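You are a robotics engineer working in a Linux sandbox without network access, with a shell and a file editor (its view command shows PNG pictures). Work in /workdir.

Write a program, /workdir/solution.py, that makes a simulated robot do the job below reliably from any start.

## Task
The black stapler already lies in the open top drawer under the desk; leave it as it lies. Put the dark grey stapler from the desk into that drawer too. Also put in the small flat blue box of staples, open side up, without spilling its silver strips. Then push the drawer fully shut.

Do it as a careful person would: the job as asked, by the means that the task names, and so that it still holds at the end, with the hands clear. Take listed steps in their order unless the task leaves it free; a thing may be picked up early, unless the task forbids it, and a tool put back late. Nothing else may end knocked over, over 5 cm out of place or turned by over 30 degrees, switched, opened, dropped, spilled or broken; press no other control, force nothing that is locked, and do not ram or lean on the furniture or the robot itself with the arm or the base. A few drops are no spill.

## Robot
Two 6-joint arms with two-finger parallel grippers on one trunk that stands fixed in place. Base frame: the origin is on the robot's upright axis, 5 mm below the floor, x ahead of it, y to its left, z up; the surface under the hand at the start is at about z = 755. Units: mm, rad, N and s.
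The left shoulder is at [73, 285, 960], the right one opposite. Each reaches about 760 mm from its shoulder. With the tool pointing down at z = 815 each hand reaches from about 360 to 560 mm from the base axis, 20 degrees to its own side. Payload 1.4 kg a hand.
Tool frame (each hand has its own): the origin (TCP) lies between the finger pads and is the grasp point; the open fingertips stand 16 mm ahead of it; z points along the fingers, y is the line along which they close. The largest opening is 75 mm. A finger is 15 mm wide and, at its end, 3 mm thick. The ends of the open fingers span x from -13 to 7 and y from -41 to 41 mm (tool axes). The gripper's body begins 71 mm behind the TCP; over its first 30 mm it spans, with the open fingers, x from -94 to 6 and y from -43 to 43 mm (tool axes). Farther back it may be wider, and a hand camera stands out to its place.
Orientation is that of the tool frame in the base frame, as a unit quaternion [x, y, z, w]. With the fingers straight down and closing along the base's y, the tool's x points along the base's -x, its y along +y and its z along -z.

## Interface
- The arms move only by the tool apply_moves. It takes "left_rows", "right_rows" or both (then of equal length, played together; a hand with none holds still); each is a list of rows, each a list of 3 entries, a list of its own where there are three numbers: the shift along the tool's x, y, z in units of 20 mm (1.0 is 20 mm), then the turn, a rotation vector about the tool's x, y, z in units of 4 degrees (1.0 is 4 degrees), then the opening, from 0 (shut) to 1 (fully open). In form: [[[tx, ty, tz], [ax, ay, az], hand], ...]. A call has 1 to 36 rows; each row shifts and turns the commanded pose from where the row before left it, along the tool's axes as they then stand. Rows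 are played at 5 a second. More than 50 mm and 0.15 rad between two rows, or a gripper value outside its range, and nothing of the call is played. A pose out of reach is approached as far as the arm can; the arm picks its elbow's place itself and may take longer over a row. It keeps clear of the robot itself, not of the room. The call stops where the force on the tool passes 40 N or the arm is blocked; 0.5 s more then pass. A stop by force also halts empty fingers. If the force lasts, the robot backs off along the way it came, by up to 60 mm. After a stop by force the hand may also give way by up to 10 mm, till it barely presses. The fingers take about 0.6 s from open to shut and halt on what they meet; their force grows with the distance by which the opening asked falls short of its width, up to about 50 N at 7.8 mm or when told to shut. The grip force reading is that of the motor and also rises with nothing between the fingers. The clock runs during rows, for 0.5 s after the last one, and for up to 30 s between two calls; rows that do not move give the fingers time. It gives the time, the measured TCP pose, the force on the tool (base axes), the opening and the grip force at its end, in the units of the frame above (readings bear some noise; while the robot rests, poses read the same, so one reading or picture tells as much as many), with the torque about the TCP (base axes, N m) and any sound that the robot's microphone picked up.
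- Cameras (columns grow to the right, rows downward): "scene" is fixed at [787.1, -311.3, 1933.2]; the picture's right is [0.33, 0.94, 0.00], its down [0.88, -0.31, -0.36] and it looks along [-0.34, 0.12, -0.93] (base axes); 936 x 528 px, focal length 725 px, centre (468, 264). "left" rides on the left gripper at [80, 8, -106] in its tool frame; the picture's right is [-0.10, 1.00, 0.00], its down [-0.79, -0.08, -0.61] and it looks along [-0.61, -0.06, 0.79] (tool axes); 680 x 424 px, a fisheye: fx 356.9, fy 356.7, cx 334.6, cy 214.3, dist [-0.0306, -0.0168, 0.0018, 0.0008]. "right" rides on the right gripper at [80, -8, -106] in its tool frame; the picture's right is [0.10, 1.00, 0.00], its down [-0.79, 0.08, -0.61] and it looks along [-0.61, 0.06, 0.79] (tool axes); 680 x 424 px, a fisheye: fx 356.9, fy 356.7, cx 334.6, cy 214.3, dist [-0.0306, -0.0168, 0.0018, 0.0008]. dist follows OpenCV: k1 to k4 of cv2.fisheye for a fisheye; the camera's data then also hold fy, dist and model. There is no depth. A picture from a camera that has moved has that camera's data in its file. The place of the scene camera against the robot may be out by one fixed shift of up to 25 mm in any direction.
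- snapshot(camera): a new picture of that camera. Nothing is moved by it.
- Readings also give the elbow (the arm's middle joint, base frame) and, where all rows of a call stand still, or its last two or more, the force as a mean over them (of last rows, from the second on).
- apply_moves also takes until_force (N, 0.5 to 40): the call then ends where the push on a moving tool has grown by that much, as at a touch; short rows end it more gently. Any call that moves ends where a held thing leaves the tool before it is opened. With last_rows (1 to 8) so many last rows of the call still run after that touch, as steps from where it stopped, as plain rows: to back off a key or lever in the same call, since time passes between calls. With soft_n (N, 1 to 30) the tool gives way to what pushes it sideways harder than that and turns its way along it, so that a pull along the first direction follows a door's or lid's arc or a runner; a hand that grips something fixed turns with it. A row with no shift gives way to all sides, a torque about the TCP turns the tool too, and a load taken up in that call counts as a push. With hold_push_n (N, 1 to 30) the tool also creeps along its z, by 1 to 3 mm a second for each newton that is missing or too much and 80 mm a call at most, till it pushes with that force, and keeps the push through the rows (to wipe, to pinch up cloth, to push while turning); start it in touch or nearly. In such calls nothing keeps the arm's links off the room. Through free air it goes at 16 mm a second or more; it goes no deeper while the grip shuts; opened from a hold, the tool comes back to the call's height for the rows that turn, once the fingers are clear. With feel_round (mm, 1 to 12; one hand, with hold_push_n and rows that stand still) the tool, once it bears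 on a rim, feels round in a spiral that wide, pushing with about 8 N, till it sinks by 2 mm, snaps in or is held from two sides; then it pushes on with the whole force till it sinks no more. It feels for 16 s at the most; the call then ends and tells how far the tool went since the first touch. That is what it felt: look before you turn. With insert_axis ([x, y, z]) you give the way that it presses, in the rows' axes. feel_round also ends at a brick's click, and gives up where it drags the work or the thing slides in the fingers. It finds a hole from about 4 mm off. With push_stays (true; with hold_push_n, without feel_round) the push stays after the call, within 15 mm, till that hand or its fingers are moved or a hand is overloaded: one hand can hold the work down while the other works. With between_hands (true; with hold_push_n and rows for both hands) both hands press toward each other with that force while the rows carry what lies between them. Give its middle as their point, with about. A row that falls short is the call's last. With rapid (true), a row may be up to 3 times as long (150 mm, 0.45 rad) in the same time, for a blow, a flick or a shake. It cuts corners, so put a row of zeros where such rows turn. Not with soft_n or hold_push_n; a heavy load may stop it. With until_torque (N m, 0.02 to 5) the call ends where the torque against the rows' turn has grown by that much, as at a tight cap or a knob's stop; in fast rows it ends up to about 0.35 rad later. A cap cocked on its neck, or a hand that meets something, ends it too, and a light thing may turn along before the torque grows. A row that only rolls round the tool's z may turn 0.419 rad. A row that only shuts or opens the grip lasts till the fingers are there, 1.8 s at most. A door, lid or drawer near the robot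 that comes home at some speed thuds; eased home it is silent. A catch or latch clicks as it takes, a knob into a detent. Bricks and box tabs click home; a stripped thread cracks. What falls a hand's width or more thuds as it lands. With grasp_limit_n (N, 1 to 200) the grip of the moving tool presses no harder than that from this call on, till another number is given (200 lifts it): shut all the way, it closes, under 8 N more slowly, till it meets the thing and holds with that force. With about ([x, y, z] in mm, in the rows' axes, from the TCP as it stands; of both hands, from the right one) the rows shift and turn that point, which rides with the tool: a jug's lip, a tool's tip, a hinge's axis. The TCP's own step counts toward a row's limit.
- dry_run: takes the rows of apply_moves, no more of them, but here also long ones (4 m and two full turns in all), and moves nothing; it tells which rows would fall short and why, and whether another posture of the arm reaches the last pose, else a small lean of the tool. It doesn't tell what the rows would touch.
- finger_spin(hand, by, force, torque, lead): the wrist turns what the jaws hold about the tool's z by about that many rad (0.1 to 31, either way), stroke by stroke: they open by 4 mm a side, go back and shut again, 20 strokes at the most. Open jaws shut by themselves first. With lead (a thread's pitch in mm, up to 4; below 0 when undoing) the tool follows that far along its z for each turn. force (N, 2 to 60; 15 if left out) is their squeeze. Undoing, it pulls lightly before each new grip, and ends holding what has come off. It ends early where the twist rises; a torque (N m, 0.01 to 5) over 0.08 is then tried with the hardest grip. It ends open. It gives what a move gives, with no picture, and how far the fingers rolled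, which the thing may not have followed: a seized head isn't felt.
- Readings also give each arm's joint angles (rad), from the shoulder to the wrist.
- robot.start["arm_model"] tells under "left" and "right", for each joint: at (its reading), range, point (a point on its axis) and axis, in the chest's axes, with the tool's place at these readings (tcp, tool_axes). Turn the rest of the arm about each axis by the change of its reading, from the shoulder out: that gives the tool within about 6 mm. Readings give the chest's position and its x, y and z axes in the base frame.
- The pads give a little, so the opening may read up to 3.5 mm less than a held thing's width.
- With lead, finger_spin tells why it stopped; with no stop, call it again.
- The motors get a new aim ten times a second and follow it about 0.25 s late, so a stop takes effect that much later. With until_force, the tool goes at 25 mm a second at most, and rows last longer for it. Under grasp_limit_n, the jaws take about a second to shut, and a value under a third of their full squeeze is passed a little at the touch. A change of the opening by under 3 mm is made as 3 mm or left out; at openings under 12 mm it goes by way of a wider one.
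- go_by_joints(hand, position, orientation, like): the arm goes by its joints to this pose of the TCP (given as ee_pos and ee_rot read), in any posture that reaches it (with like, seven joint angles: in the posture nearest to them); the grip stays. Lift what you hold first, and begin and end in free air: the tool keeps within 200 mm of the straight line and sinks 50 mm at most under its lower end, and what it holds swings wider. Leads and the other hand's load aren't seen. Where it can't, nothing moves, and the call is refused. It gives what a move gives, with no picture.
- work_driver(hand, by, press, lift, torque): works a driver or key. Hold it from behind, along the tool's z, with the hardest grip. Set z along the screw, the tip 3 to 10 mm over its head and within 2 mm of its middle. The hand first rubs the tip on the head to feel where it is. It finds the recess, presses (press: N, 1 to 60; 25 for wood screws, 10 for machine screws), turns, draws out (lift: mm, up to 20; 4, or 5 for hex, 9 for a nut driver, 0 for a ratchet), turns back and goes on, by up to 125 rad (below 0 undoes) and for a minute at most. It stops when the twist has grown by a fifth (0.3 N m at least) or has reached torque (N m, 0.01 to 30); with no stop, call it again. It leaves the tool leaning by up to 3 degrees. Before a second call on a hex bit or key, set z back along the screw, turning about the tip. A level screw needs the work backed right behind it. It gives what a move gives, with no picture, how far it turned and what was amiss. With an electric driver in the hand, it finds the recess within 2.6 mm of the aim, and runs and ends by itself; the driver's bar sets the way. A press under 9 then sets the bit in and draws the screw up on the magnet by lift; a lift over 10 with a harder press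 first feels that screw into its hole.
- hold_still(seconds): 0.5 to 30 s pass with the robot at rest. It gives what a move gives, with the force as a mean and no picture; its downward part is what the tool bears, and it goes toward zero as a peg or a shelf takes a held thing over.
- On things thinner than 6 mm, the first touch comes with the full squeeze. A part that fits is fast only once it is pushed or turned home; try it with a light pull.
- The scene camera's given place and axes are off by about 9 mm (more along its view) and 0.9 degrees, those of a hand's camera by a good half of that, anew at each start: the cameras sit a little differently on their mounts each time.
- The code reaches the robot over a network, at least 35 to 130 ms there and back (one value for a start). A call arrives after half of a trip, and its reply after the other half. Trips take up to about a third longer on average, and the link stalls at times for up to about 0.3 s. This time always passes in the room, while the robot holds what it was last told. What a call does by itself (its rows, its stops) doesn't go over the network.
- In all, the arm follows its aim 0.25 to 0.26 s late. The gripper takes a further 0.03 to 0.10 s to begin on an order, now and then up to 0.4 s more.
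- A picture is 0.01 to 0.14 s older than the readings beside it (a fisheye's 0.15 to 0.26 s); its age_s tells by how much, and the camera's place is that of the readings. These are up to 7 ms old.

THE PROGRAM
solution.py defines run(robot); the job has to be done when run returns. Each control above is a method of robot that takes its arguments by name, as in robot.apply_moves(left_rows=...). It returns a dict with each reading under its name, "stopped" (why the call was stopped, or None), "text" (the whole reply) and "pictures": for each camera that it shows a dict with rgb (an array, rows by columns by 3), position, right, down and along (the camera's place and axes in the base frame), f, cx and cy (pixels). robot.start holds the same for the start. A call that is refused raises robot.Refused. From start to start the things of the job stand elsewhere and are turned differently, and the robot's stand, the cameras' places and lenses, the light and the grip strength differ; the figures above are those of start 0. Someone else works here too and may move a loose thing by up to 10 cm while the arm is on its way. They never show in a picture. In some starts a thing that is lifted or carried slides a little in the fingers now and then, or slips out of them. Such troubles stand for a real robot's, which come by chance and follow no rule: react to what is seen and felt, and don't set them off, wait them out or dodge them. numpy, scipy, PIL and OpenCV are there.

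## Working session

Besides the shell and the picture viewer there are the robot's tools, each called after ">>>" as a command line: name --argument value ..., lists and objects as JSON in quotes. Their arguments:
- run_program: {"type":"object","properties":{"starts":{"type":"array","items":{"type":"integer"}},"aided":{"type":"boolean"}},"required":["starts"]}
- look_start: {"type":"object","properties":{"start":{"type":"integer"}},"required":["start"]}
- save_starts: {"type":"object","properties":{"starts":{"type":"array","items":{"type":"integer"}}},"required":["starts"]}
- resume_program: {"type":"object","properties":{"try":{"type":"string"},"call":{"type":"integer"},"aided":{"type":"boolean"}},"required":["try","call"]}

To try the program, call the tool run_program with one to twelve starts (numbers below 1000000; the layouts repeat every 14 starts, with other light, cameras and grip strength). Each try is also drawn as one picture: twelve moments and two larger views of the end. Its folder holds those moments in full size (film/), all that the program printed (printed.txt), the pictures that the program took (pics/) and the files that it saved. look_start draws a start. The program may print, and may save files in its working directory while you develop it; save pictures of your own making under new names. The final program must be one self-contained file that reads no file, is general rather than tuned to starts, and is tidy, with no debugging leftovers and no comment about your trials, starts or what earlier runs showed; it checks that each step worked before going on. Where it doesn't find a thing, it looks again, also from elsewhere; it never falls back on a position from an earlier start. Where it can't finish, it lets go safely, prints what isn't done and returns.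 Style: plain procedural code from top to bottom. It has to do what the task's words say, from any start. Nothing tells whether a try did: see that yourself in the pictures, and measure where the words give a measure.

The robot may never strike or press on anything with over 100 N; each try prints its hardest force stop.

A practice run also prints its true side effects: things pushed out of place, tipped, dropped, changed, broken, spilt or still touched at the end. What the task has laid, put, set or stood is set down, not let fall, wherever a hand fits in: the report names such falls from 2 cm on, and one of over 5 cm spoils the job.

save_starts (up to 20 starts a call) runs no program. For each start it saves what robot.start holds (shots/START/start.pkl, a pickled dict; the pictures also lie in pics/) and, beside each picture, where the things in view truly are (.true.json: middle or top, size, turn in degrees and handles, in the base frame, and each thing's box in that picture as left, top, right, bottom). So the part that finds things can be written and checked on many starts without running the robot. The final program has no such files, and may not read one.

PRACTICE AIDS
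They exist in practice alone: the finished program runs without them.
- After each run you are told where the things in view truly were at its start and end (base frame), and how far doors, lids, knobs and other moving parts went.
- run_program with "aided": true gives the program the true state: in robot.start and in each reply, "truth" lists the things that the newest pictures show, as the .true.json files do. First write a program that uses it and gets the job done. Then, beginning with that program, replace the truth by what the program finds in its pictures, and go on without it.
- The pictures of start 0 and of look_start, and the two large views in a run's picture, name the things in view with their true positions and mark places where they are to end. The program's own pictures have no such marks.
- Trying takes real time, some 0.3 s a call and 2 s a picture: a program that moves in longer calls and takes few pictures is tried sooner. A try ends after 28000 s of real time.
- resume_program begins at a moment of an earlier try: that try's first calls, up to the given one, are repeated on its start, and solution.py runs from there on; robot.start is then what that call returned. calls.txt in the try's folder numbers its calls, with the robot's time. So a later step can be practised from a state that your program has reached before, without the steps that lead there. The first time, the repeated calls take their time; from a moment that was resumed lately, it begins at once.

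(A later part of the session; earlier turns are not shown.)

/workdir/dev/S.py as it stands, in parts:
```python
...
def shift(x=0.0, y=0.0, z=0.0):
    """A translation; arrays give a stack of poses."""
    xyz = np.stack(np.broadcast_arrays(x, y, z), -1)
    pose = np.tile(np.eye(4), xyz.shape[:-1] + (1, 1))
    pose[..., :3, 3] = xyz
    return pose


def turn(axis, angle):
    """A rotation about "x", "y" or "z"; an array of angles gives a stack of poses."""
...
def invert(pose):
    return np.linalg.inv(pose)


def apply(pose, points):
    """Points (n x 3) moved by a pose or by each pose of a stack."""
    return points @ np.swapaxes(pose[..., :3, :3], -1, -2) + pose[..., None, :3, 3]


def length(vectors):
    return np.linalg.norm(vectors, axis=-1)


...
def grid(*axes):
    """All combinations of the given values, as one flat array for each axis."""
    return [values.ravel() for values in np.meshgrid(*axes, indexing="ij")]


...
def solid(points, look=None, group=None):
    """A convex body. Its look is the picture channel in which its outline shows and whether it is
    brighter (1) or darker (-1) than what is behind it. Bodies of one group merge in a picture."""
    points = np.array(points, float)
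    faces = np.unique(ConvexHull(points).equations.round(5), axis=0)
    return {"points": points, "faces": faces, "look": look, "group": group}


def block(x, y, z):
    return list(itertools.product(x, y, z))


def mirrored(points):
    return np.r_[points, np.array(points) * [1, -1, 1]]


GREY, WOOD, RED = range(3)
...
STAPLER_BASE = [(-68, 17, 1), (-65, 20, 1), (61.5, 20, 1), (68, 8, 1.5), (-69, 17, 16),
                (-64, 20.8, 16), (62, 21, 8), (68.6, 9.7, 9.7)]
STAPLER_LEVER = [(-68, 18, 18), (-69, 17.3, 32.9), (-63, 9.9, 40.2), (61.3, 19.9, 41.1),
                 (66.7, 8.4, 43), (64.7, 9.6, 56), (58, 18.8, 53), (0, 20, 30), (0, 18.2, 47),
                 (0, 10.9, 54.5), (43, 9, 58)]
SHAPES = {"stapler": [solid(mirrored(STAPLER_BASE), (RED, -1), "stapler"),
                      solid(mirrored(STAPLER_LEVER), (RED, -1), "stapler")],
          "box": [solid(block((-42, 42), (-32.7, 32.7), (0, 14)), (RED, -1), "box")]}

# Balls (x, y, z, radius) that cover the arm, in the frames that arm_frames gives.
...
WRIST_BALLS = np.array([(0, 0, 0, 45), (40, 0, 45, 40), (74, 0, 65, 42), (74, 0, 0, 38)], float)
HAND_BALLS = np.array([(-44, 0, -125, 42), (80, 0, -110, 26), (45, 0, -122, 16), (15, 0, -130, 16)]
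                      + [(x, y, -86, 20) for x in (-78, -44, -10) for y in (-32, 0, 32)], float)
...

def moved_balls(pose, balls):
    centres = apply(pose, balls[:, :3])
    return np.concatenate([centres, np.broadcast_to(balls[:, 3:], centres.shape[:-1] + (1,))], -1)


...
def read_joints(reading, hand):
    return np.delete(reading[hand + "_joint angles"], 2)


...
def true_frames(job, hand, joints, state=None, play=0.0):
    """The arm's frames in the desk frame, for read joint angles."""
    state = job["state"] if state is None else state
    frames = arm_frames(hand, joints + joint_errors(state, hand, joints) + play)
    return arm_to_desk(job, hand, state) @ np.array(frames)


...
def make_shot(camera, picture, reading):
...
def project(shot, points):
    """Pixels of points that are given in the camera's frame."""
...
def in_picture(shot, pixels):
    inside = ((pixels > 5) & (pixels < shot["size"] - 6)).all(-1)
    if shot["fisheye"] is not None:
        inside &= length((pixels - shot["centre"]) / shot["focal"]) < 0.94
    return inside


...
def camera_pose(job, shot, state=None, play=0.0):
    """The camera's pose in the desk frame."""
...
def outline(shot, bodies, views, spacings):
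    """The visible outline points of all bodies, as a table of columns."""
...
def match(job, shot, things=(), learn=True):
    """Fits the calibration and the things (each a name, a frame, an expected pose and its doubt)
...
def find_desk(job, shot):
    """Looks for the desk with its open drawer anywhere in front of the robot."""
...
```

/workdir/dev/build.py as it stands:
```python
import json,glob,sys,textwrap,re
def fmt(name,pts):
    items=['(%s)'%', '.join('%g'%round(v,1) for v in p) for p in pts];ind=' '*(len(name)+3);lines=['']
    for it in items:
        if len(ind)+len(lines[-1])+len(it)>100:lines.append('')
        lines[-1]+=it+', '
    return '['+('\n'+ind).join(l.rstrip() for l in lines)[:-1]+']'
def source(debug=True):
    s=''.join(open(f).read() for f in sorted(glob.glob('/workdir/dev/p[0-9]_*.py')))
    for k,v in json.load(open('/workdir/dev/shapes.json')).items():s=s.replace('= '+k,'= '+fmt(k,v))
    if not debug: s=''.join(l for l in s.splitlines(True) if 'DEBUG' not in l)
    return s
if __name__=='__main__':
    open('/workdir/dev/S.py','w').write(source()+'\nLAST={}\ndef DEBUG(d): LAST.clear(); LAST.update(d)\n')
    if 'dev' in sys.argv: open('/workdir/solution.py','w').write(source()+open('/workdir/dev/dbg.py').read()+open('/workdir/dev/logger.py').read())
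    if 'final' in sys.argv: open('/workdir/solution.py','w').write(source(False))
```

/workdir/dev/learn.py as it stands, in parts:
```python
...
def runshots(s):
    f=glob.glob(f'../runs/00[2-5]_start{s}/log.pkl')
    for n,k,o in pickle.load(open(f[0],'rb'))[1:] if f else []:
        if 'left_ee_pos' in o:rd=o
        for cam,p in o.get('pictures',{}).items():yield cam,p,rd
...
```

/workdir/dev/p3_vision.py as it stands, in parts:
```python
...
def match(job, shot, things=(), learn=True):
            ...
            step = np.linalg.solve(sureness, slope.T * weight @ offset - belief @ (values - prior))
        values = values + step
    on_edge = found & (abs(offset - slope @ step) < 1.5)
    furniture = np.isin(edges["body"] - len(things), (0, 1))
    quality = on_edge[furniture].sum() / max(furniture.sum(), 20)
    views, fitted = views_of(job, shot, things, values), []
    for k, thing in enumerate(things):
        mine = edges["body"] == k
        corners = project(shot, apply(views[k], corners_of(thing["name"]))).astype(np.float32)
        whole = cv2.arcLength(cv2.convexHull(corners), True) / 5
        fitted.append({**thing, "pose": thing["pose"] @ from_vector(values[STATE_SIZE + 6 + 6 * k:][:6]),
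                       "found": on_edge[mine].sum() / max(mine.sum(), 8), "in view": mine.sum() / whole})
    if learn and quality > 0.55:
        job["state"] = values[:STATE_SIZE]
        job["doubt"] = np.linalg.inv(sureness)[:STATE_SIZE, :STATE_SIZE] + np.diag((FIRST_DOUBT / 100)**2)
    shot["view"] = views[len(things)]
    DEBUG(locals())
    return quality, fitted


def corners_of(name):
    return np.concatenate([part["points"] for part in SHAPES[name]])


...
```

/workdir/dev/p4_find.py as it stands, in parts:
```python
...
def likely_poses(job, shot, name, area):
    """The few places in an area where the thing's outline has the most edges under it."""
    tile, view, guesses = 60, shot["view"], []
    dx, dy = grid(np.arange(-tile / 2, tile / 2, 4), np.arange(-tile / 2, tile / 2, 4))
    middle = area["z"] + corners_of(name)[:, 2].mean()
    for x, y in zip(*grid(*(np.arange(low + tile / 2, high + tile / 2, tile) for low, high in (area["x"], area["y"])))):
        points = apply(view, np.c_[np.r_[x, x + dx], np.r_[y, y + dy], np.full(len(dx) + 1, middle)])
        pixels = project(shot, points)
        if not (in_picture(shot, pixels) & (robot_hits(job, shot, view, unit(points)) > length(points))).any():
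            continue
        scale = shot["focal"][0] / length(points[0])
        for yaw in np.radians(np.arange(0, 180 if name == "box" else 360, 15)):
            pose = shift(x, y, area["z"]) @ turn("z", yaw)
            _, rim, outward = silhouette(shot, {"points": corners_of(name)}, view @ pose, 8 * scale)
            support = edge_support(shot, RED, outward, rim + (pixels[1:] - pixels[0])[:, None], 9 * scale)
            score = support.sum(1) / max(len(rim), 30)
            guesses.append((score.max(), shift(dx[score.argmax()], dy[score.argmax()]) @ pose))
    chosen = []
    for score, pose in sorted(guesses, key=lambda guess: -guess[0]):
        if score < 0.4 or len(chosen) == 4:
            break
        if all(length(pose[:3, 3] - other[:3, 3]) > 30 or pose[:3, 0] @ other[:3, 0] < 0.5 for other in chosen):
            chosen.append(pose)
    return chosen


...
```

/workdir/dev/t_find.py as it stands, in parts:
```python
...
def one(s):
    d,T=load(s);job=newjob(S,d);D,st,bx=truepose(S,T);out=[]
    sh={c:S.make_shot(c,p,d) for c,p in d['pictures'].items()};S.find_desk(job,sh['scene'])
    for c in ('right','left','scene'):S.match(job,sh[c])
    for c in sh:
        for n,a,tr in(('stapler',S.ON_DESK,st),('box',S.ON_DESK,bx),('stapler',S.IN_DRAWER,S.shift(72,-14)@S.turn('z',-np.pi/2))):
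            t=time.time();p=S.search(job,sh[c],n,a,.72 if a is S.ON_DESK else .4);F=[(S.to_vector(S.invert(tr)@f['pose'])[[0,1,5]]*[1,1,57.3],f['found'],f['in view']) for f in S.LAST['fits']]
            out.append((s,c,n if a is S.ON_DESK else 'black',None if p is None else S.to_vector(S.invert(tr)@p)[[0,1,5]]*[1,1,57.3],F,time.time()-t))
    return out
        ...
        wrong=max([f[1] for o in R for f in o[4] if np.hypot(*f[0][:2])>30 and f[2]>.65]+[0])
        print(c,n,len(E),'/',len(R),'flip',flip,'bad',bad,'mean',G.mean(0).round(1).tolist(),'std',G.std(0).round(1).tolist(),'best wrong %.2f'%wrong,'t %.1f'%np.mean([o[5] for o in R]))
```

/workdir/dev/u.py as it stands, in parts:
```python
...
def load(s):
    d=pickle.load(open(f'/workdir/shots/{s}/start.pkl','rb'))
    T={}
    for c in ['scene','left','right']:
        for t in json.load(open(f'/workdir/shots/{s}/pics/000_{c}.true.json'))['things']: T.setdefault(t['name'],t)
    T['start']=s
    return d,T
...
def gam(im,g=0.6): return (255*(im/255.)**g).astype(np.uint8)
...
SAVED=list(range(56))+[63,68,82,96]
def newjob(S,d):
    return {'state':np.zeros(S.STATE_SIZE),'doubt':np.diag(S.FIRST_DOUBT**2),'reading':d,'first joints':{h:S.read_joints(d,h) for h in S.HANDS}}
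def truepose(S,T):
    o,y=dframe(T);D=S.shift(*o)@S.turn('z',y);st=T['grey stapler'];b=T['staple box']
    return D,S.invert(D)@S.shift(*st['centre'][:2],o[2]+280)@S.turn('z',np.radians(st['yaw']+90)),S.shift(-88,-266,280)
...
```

View /workdir/dev/v.png

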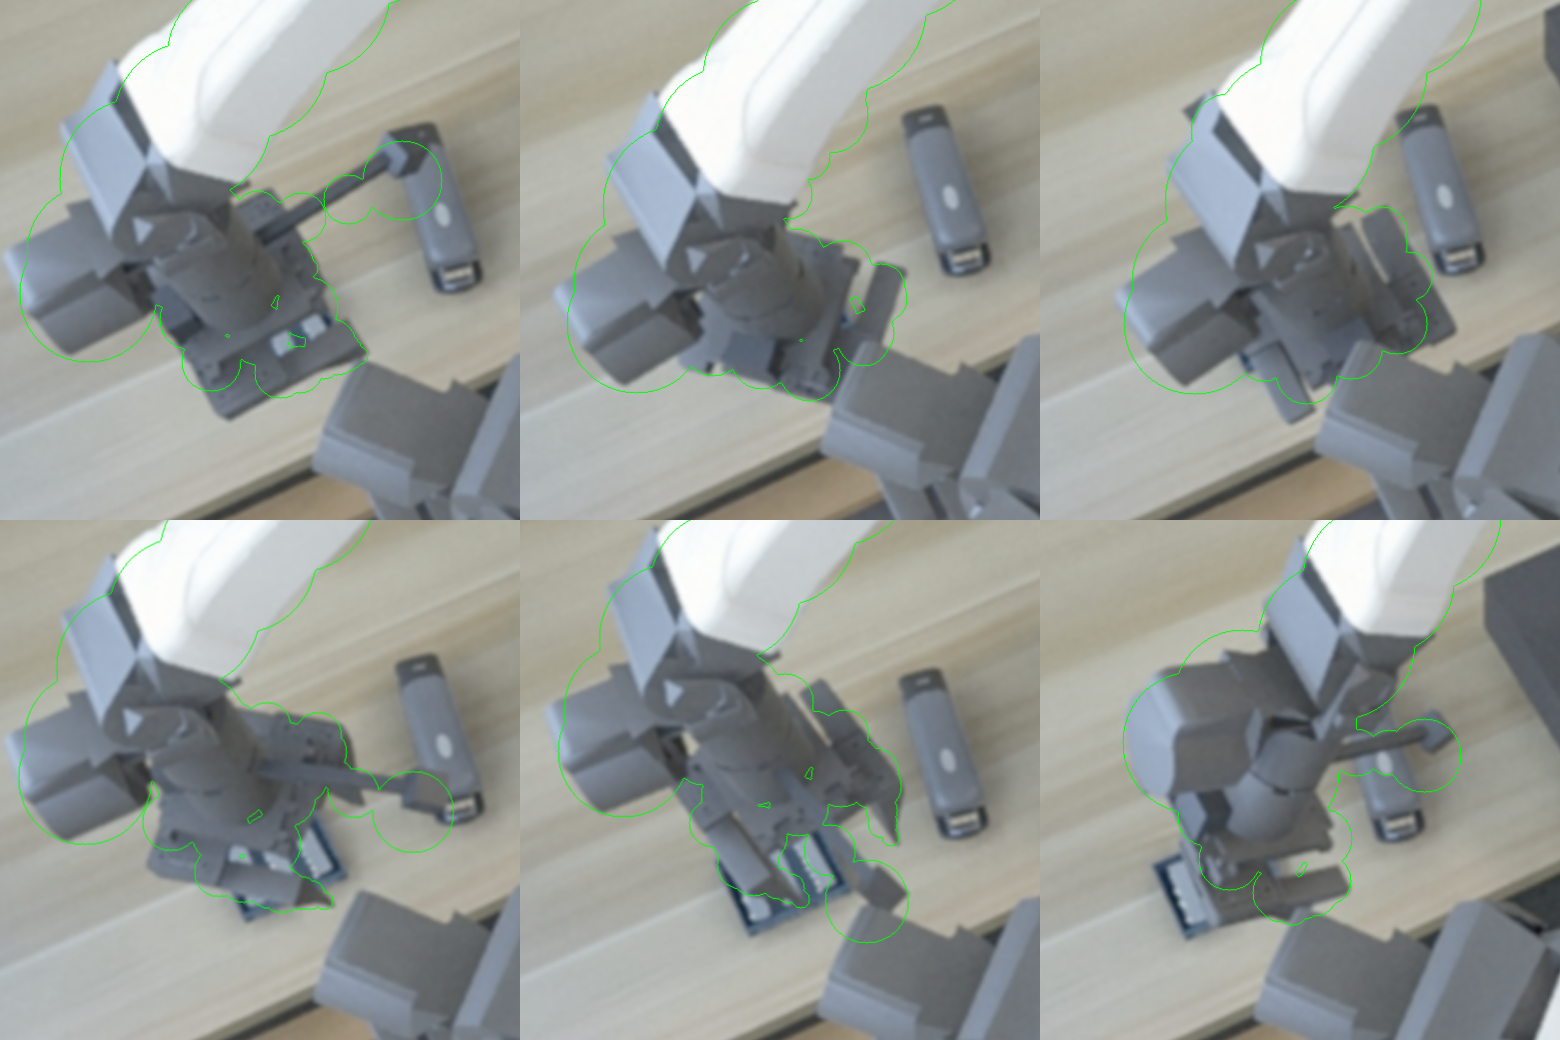

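```bash
cd /workdir/dev; cat > t.py <<'E'
from u import *
import S
job,shots=pickle.load(open('hand.pkl','rb'));ims=[]
Ls=[s for s in shots if s['camera']=='left'];Sc=[s for s in shots if s['camera']=='scene']
def rect(s,plane,val):
    V=S.invert(S.camera_pose(job,s))@S.true_frames(job,'right',S.read_joints(s['reading'],'right'))[-1]
    a,b=np.meshgrid(np.arange(-130,130,.5),np.arange(-200,40,.5) if plane!='z' else np.arange(-120,120,.5))
    P={'y':np.stack([a,a*0+val,b],-1),'x':np.stack([a*0+val,a,b],-1),'z':np.stack([a,b,a*0+val],-1)}[plane]
    px=S.project(s,S.apply(V,P.reshape(-1,3))).reshape(a.shape+(2,)).astype(np.float32)
    im=cv2.remap(gam(s['rgb'][...,::-1].clip(0,255),.55),px[...,0],px[...,1],cv2.INTER_CUBIC)
    for u in range(-120,130,20):
        for v in range(int(b[0,0]),int(b[-1,0]),20):cv2.circle(im,((u+130)*2,int(v-b[0,0])*2),2 if u%100==0 and v%100==0 else 1,(0,0,255) if u==0 or v==0 else (0,255,255),-1)
    return im
cv2.imwrite('v.png',grid([rect(Ls[0],'y',-8),rect(Ls[0],'y',50),rect(Ls[2],'x',-80),rect(Ls[4],'x',80),rect(Sc[0],'z',-118),rect(Sc[3],'z',-118)],3))
E
python3 t.py
```

```text
(no output)
```

View /workdir/dev/v.png

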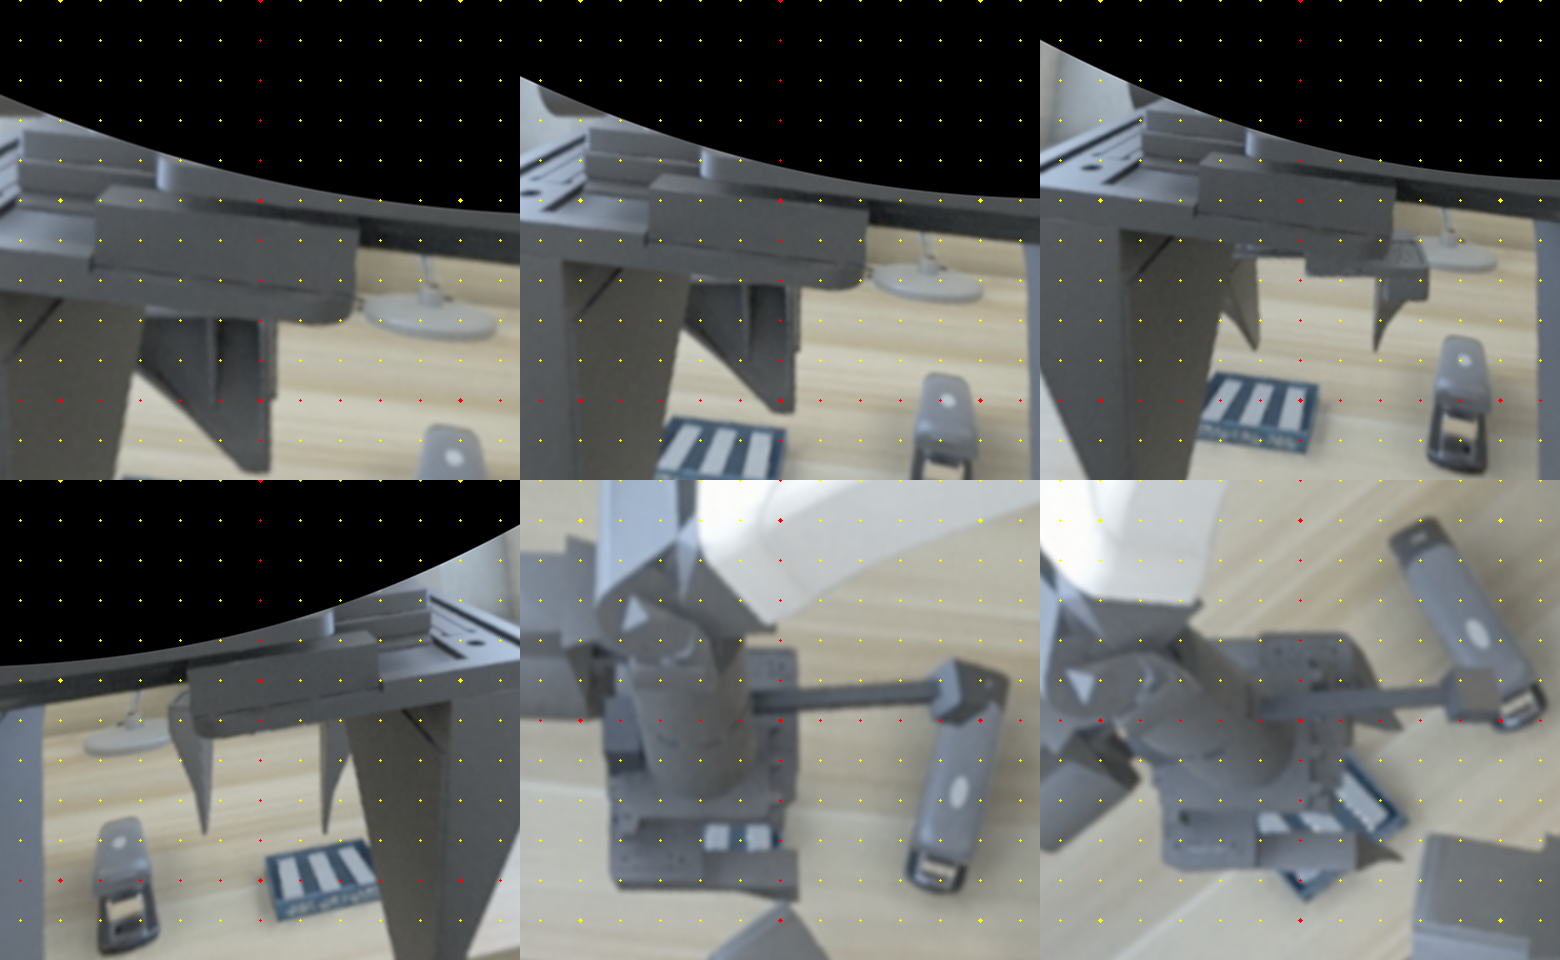

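```bash
cd /workdir/dev; cat > t.py <<'E'
from u import *
import S
ims=[];seen=[]
for s in SAVED:
    d,T=load(s)
    if 'black stapler' in T and len(seen)<14:
        D=truepose(S,T)[0];t=T['black stapler'];seen.append(s);print(s,S.apply(S.invert(D),np.array([t['centre']]))[0].round(),t['size'],round(t['yaw']-np.degrees(np.arctan2(D[1,0],D[0,0]))),end=' | ')
for s in (0,3,5,9,12,22):
    d,T=load(s);job=newjob(S,d);sh={c:S.make_shot(c,p,d) for c,p in d['pictures'].items()};S.find_desk(job,sh['scene'])
    for c in ('right','left','scene'):S.match(job,sh[c])
    s=sh['scene'];V=s['view']@S.invert(truepose(S,T)[0]);print(S.invert(V)[:3,3])
    y,x=np.meshgrid(np.arange(-500,500,1.4),np.arange(-150,250,1.4))
    px=S.project(s,S.apply(V,np.stack([x,y,x*0+860],-1).reshape(-1,3))).reshape(x.shape+(2,)).astype(np.float32)
    im=cv2.remap(gam(s['rgb'][...,::-1].clip(0,255),.55),px[...,0],px[...,1],cv2.INTER_CUBIC)
    for u in range(-500,500,50):
        for v in range(-150,250,50):cv2.circle(im,(int((u+500)/1.4),int((v+150)/1.4)),1,(0,0,255) if u==0 or v==0 else (0,255,255),-1)
    ims.append(im)
cv2.imwrite('v.png',grid(ims,2))
E
OMP_NUM_THREADS=1 python3 t.py
```

```text
[ 767.58 -320.39 1950.41]
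[ 430.78   89.41 1640.75]
[ 303.2    44.68 1692.93]
[ 537.69 -468.73 1638.06]
[  81.11 -261.85 1631.07]
[ 537.66 -255.1  1697.15]
```

View /workdir/dev/v.png

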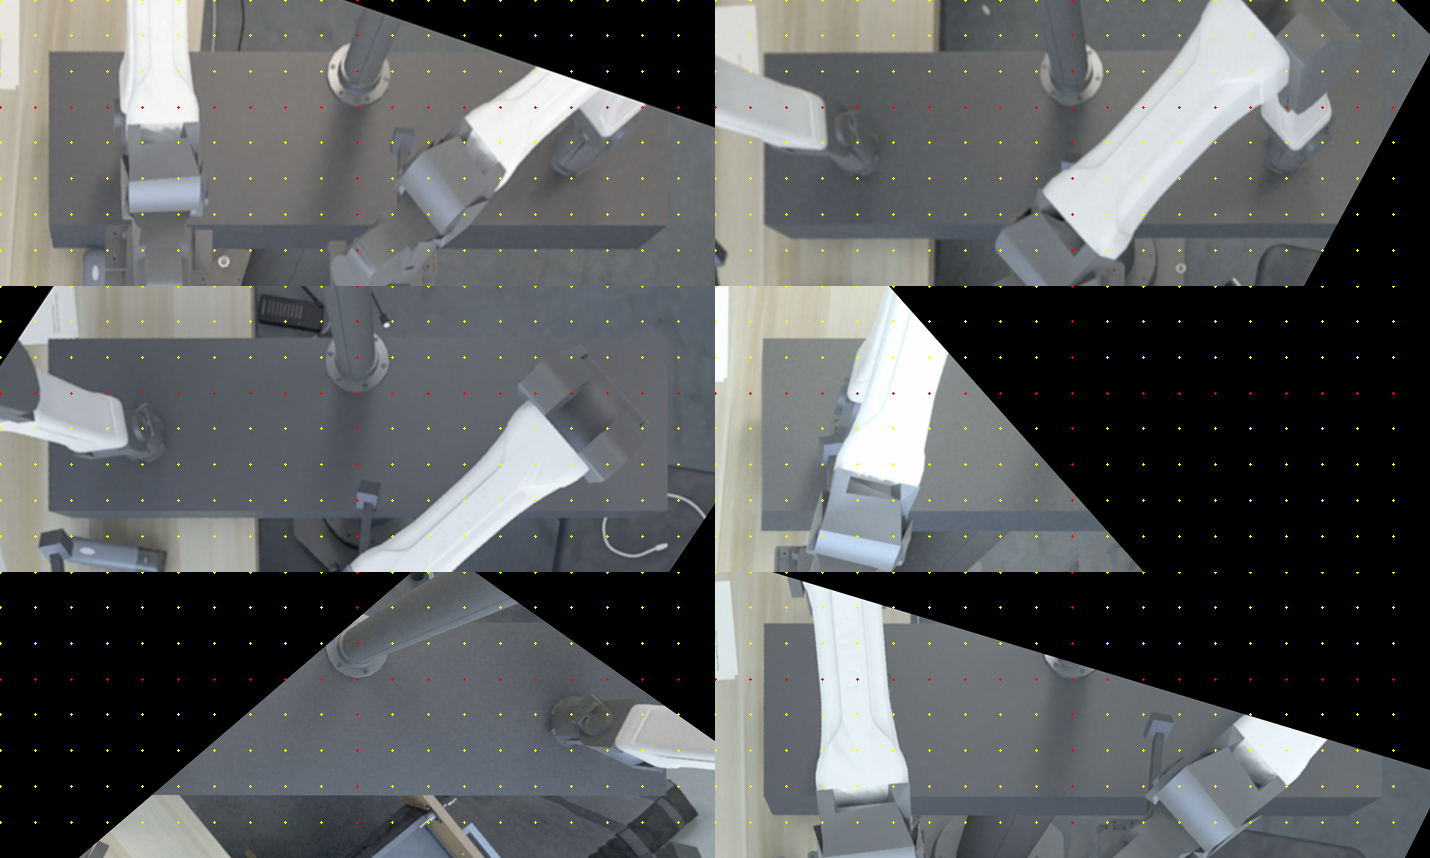

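```bash
cd /workdir/dev; python3 - <<'E'
s=open('p2_shapes.py').read()
a=s.index('HAND_BALLS = ');b=s.index('def moved_balls')
s=s[:a]+'''HAND_BALLS = np.array([(-44, 0, -125, 40), (89, -7, -118, 20), (89, 7, -118, 20)]
                      + [(x, 0, -122, 13) for x in (10, 35, 60)]
                      + [(x, y, -88, 19) for x in (-78, -44, -10) for y in (-28, 28)], float)
FINGER_BALLS = np.array([(0, 1, 9, 7), (-5, 1, -5, 11), (-4, 4, -24, 12), (-24, 4, -24, 12),
                         (-6, 11, -46, 15), (-42, 8, -46, 14), (-6, 14, -66, 16),
                         (-40, 14, -66, 16), (-76, 14, -68, 15)], float)
MAST_BALLS = np.array([(-50, 0, z, 35) for z in range(880, 1700, 40)], float)
CHEST = np.array([(-78, -433, 800), (166, 433, 861)], float)


'''+s[b:]
s=s.replace('''SHAPES = {"stapler": [solid(mirrored(STAPLER_BASE), (RED, -1), "stapler"),
                      solid(mirrored(STAPLER_LEVER), (RED, -1), "stapler")],
          "box": [solid(block((-42, 42), (-32.7, 32.7), (0, 14)), (RED, -1), "box")]}
''','''SHAPES = {name: [solid(mirrored(part) * scale, (RED, -1), name) for part in (STAPLER_BASE, STAPLER_LEVER)]
          for name, scale in (("stapler", 1), ("black stapler", (0.9, 0.9, 0.9)))}
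SHAPES["box"] = [solid(block((-42, 42), (-32.7, 32.7), (0, 14)), (RED, -1), "box")]
''')
open('p2_shapes.py','w').write(s)
E
python3 build.py; cat > t.py <<'E'
from u import *
import S
from learn import runshots
ims=[]
for s in (0,3,14,17,5,9,12,22,31,44):
    d,T=load(s);job=newjob(S,d);sh={c:S.make_shot(c,p,d) for c,p in d['pictures'].items()};S.find_desk(job,sh['scene'])
    shots=[sh[c] for c in ('right','left','scene')]+[S.make_shot(c,p,rd) for c,p,rd in runshots(s) if c!='scene' and rd[c+'_ee_pos'][2]<760][:3]
    for s in shots:
        q=S.match(job,s)[0];V=s['view']@S.shift(73.4,-17.5)@S.turn('z',-np.pi/2-.02)
        c=S.project(s,S.apply(V,np.array([[0,0,25.]]))[0]);K=S.length(V[:3,3])/s['focal'][0]*1.1
        if not S.in_picture(s,c):continue
        M=np.array([[K,0,100-K*c[0]],[0,K,100-K*c[1]]]);im=cv2.warpAffine(gam(s['rgb'][...,::-1].clip(0,255),.55),M,(200,200),flags=cv2.INTER_CUBIC)
        e=S.outline(s,[S.SHAPES['black stapler']],[V],[6/K])
        for u in (e['pixel']-c)*K+100:cv2.circle(im,tuple(u.round().astype(int).tolist()),1,(0,255,0),-1)
        ims.append(im)
cv2.imwrite('v.png',grid(ims[:40],8))
E
OMP_NUM_THREADS=1 python3 t.py
```

```text
(no output)
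```

View /workdir/dev/v.png

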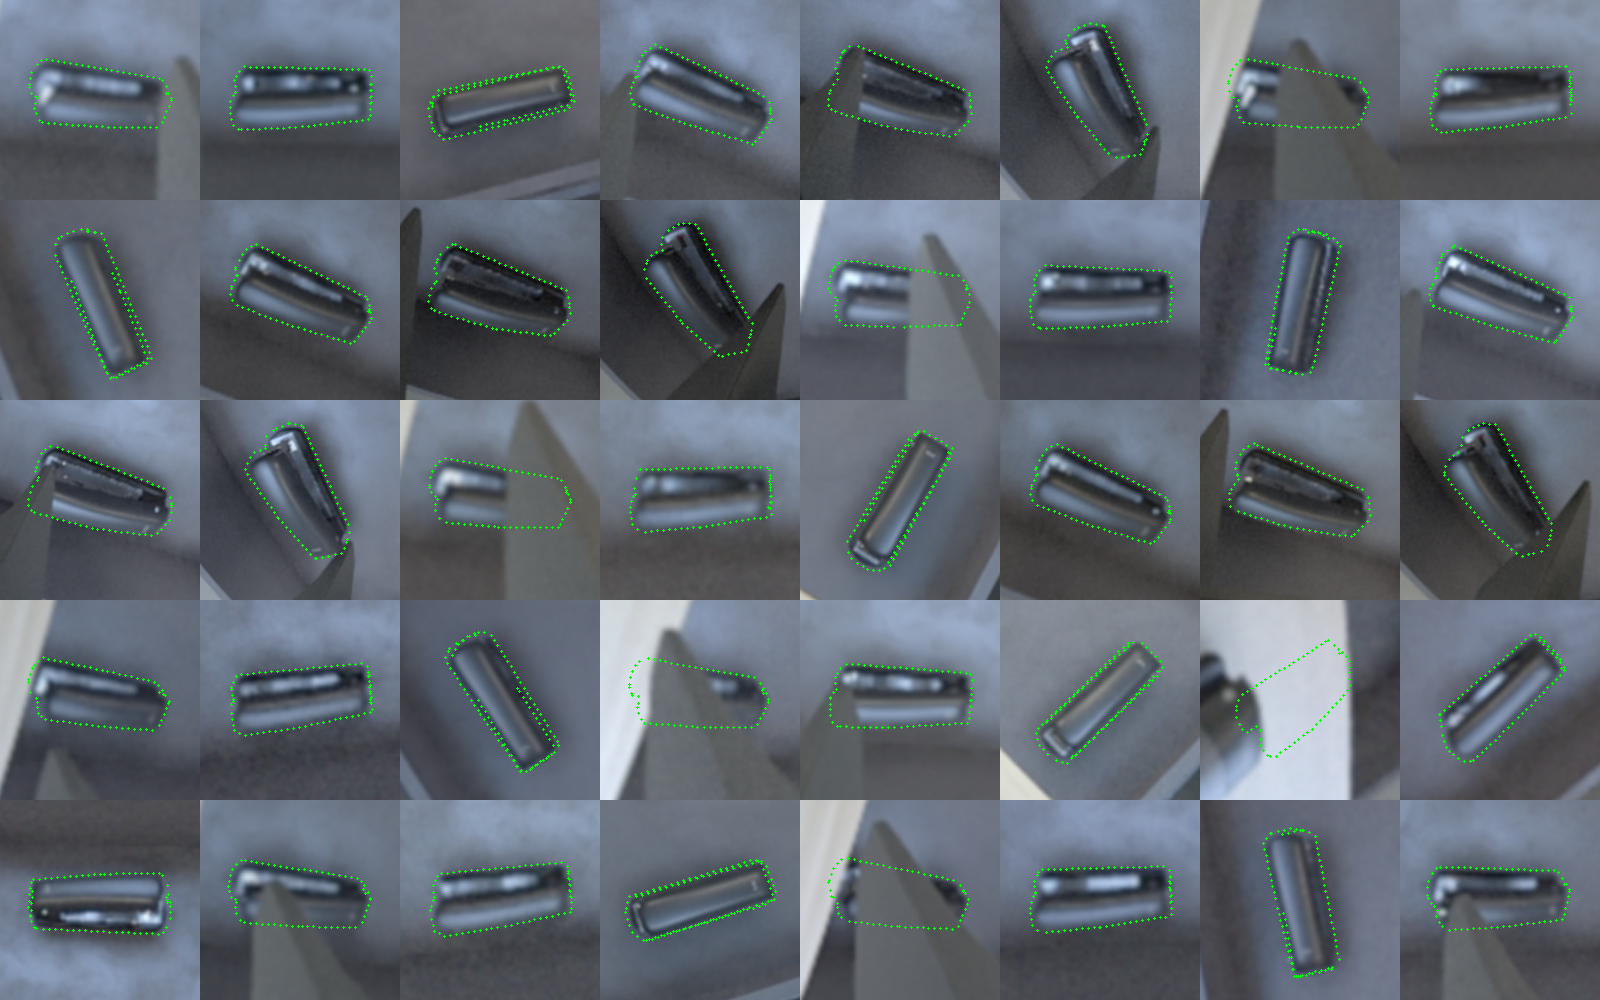

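```bash
cd /workdir/dev; python3 - <<'E'
s=open('p2_shapes.py').read().replace('(0.9, 0.9, 0.9)','(0.9, 0.82, 0.9)');open('p2_shapes.py','w').write(s)
s=open('p3_vision.py').read()
s=s.replace('''                       "found": on_edge[mine].sum() / max(mine.sum(), 8), "in view": mine.sum() / whole})''','''                       "found": share_found(thing["name"], edges["point"][mine], on_edge[mine]),
                       "in view": mine.sum() / whole})''')
s=s.replace('''def corners_of(name):
    return np.concatenate([part["points"] for part in SHAPES[name]])
''','''def share_found(name, points, on_edge):
    """How much of a thing's outline lies on edges; its worst side counts for a third."""
    x, y = (points[:, :2] / SIZE[name][:2]).T
    sides = [on_edge[side] for side in (x > abs(y), -x > abs(y), y > abs(x), -y > abs(x))]
    worst = min((side.mean() for side in sides if len(side) > 2), default=0)
    return (2 * on_edge.sum() / max(len(on_edge), 8) + worst) / 3
''').replace('corners_of(thing["name"])','CORNERS[thing["name"]]')
open('p3_vision.py','w').write(s)
s=open('p4_find.py').read().replace('corners_of(name)','CORNERS[name]');open('p4_find.py','w').write(s)
s=open('p2_shapes.py').read().replace('''(RED, -1), "box")]
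''','''(RED, -1), "box")]
CORNERS = {name: np.concatenate([part["points"] for part in shape]) for name, shape in SHAPES.items()}
SIZE = {name: abs(corners).max(0) * [2, 2, 1] for name, corners in CORNERS.items()}
''');open('p2_shapes.py','w').write(s)
s=open('t_find.py').read().replace("('stapler',S.IN_DRAWER,S.shift(72,-14)","('black stapler',S.IN_DRAWER,S.shift(73.4,-17.5)").replace("else .4)","else .5)")
s=s.replace("'t %.1f'","'worst right',np.sort([max([f[1] for f in o[4] if np.hypot(*f[0][:2])<12 and f[2]>.65]+[0]) or 1 for o in R])[:4].round(2).tolist(),'t %.1f'")
open('t_find.py','w').write(s)
E
python3 build.py; OMP_NUM_THREADS=1 python3 t_find.py
```

```text
scene stapler 18 / 28 flip 1 bad [] mean [-0.2, 0.1, -0.4] std [1.1, 0.8, 0.6] best wrong 0.61 worst right [0.48, 0.53, 0.58, 0.63] t 1.3
scene box 20 / 28 flip 1 bad [] mean [0.4, 0.0, 0.1] std [0.7, 0.3, 0.2] best wrong 0.68 worst right [0.71, 0.87, 0.87, 0.91] t 0.8
scene black 27 / 28 flip 9 bad [(12, array([  2., -17., -18.]))] mean [-1.2, 0.2, -0.3] std [1.8, 0.7, 2.3] best wrong 0.35 worst right [0.36, 0.49, 0.53, 0.53] t 0.7
right stapler 16 / 28 flip 0 bad [(12, array([  0., -12.,  -0.]))] mean [-0.3, 0.1, -0.0] std [0.8, 1.3, 0.5] best wrong 0.47 worst right [0.59, 0.6, 0.68, 0.68] t 2.7
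right box 27 / 28 flip 0 bad [] mean [-0.7, -0.1, -0.0] std [1.2, 0.2, 0.1] best wrong 0.79 worst right [1.0, 1.0, 1.0, 1.0] t 1.7
right black 4 / 28 flip 0 bad [] mean [-1.7, 0.0, -1.9] std [1.5, 0.3, 0.3] best wrong 0.48 worst right [0.33, 0.35, 0.38, 0.39] t 1.5
left stapler 13 / 28 flip 0 bad [] mean [0.1, -0.1, -0.1] std [1.2, 1.0, 0.8] best wrong 0.59 worst right [0.63, 0.65, 0.74, 0.8] t 2.5
left box 26 / 28 flip 0 bad [] mean [0.0, -0.4, 0.1] std [0.4, 0.3, 0.1] best wrong 0.71 worst right [1.0, 1.0, 1.0, 1.0] t 1.7
left black 6 / 28 flip 0 bad [(1, array([  2., -17.,  -3.])), (4, array([  3., -17.,  -4.])), (9, array([  1., -17.,  -2.])), (10, array([  1., -20., -12.])), (22, array([ -1., -18.,  -3.]))] mean [-1.2, 0.2, -2.1] std [0.0, 0.0, 0.0] best wrong 0.52 worst right [0.34, 0.35, 0.36, 0.36] t 1.5
```

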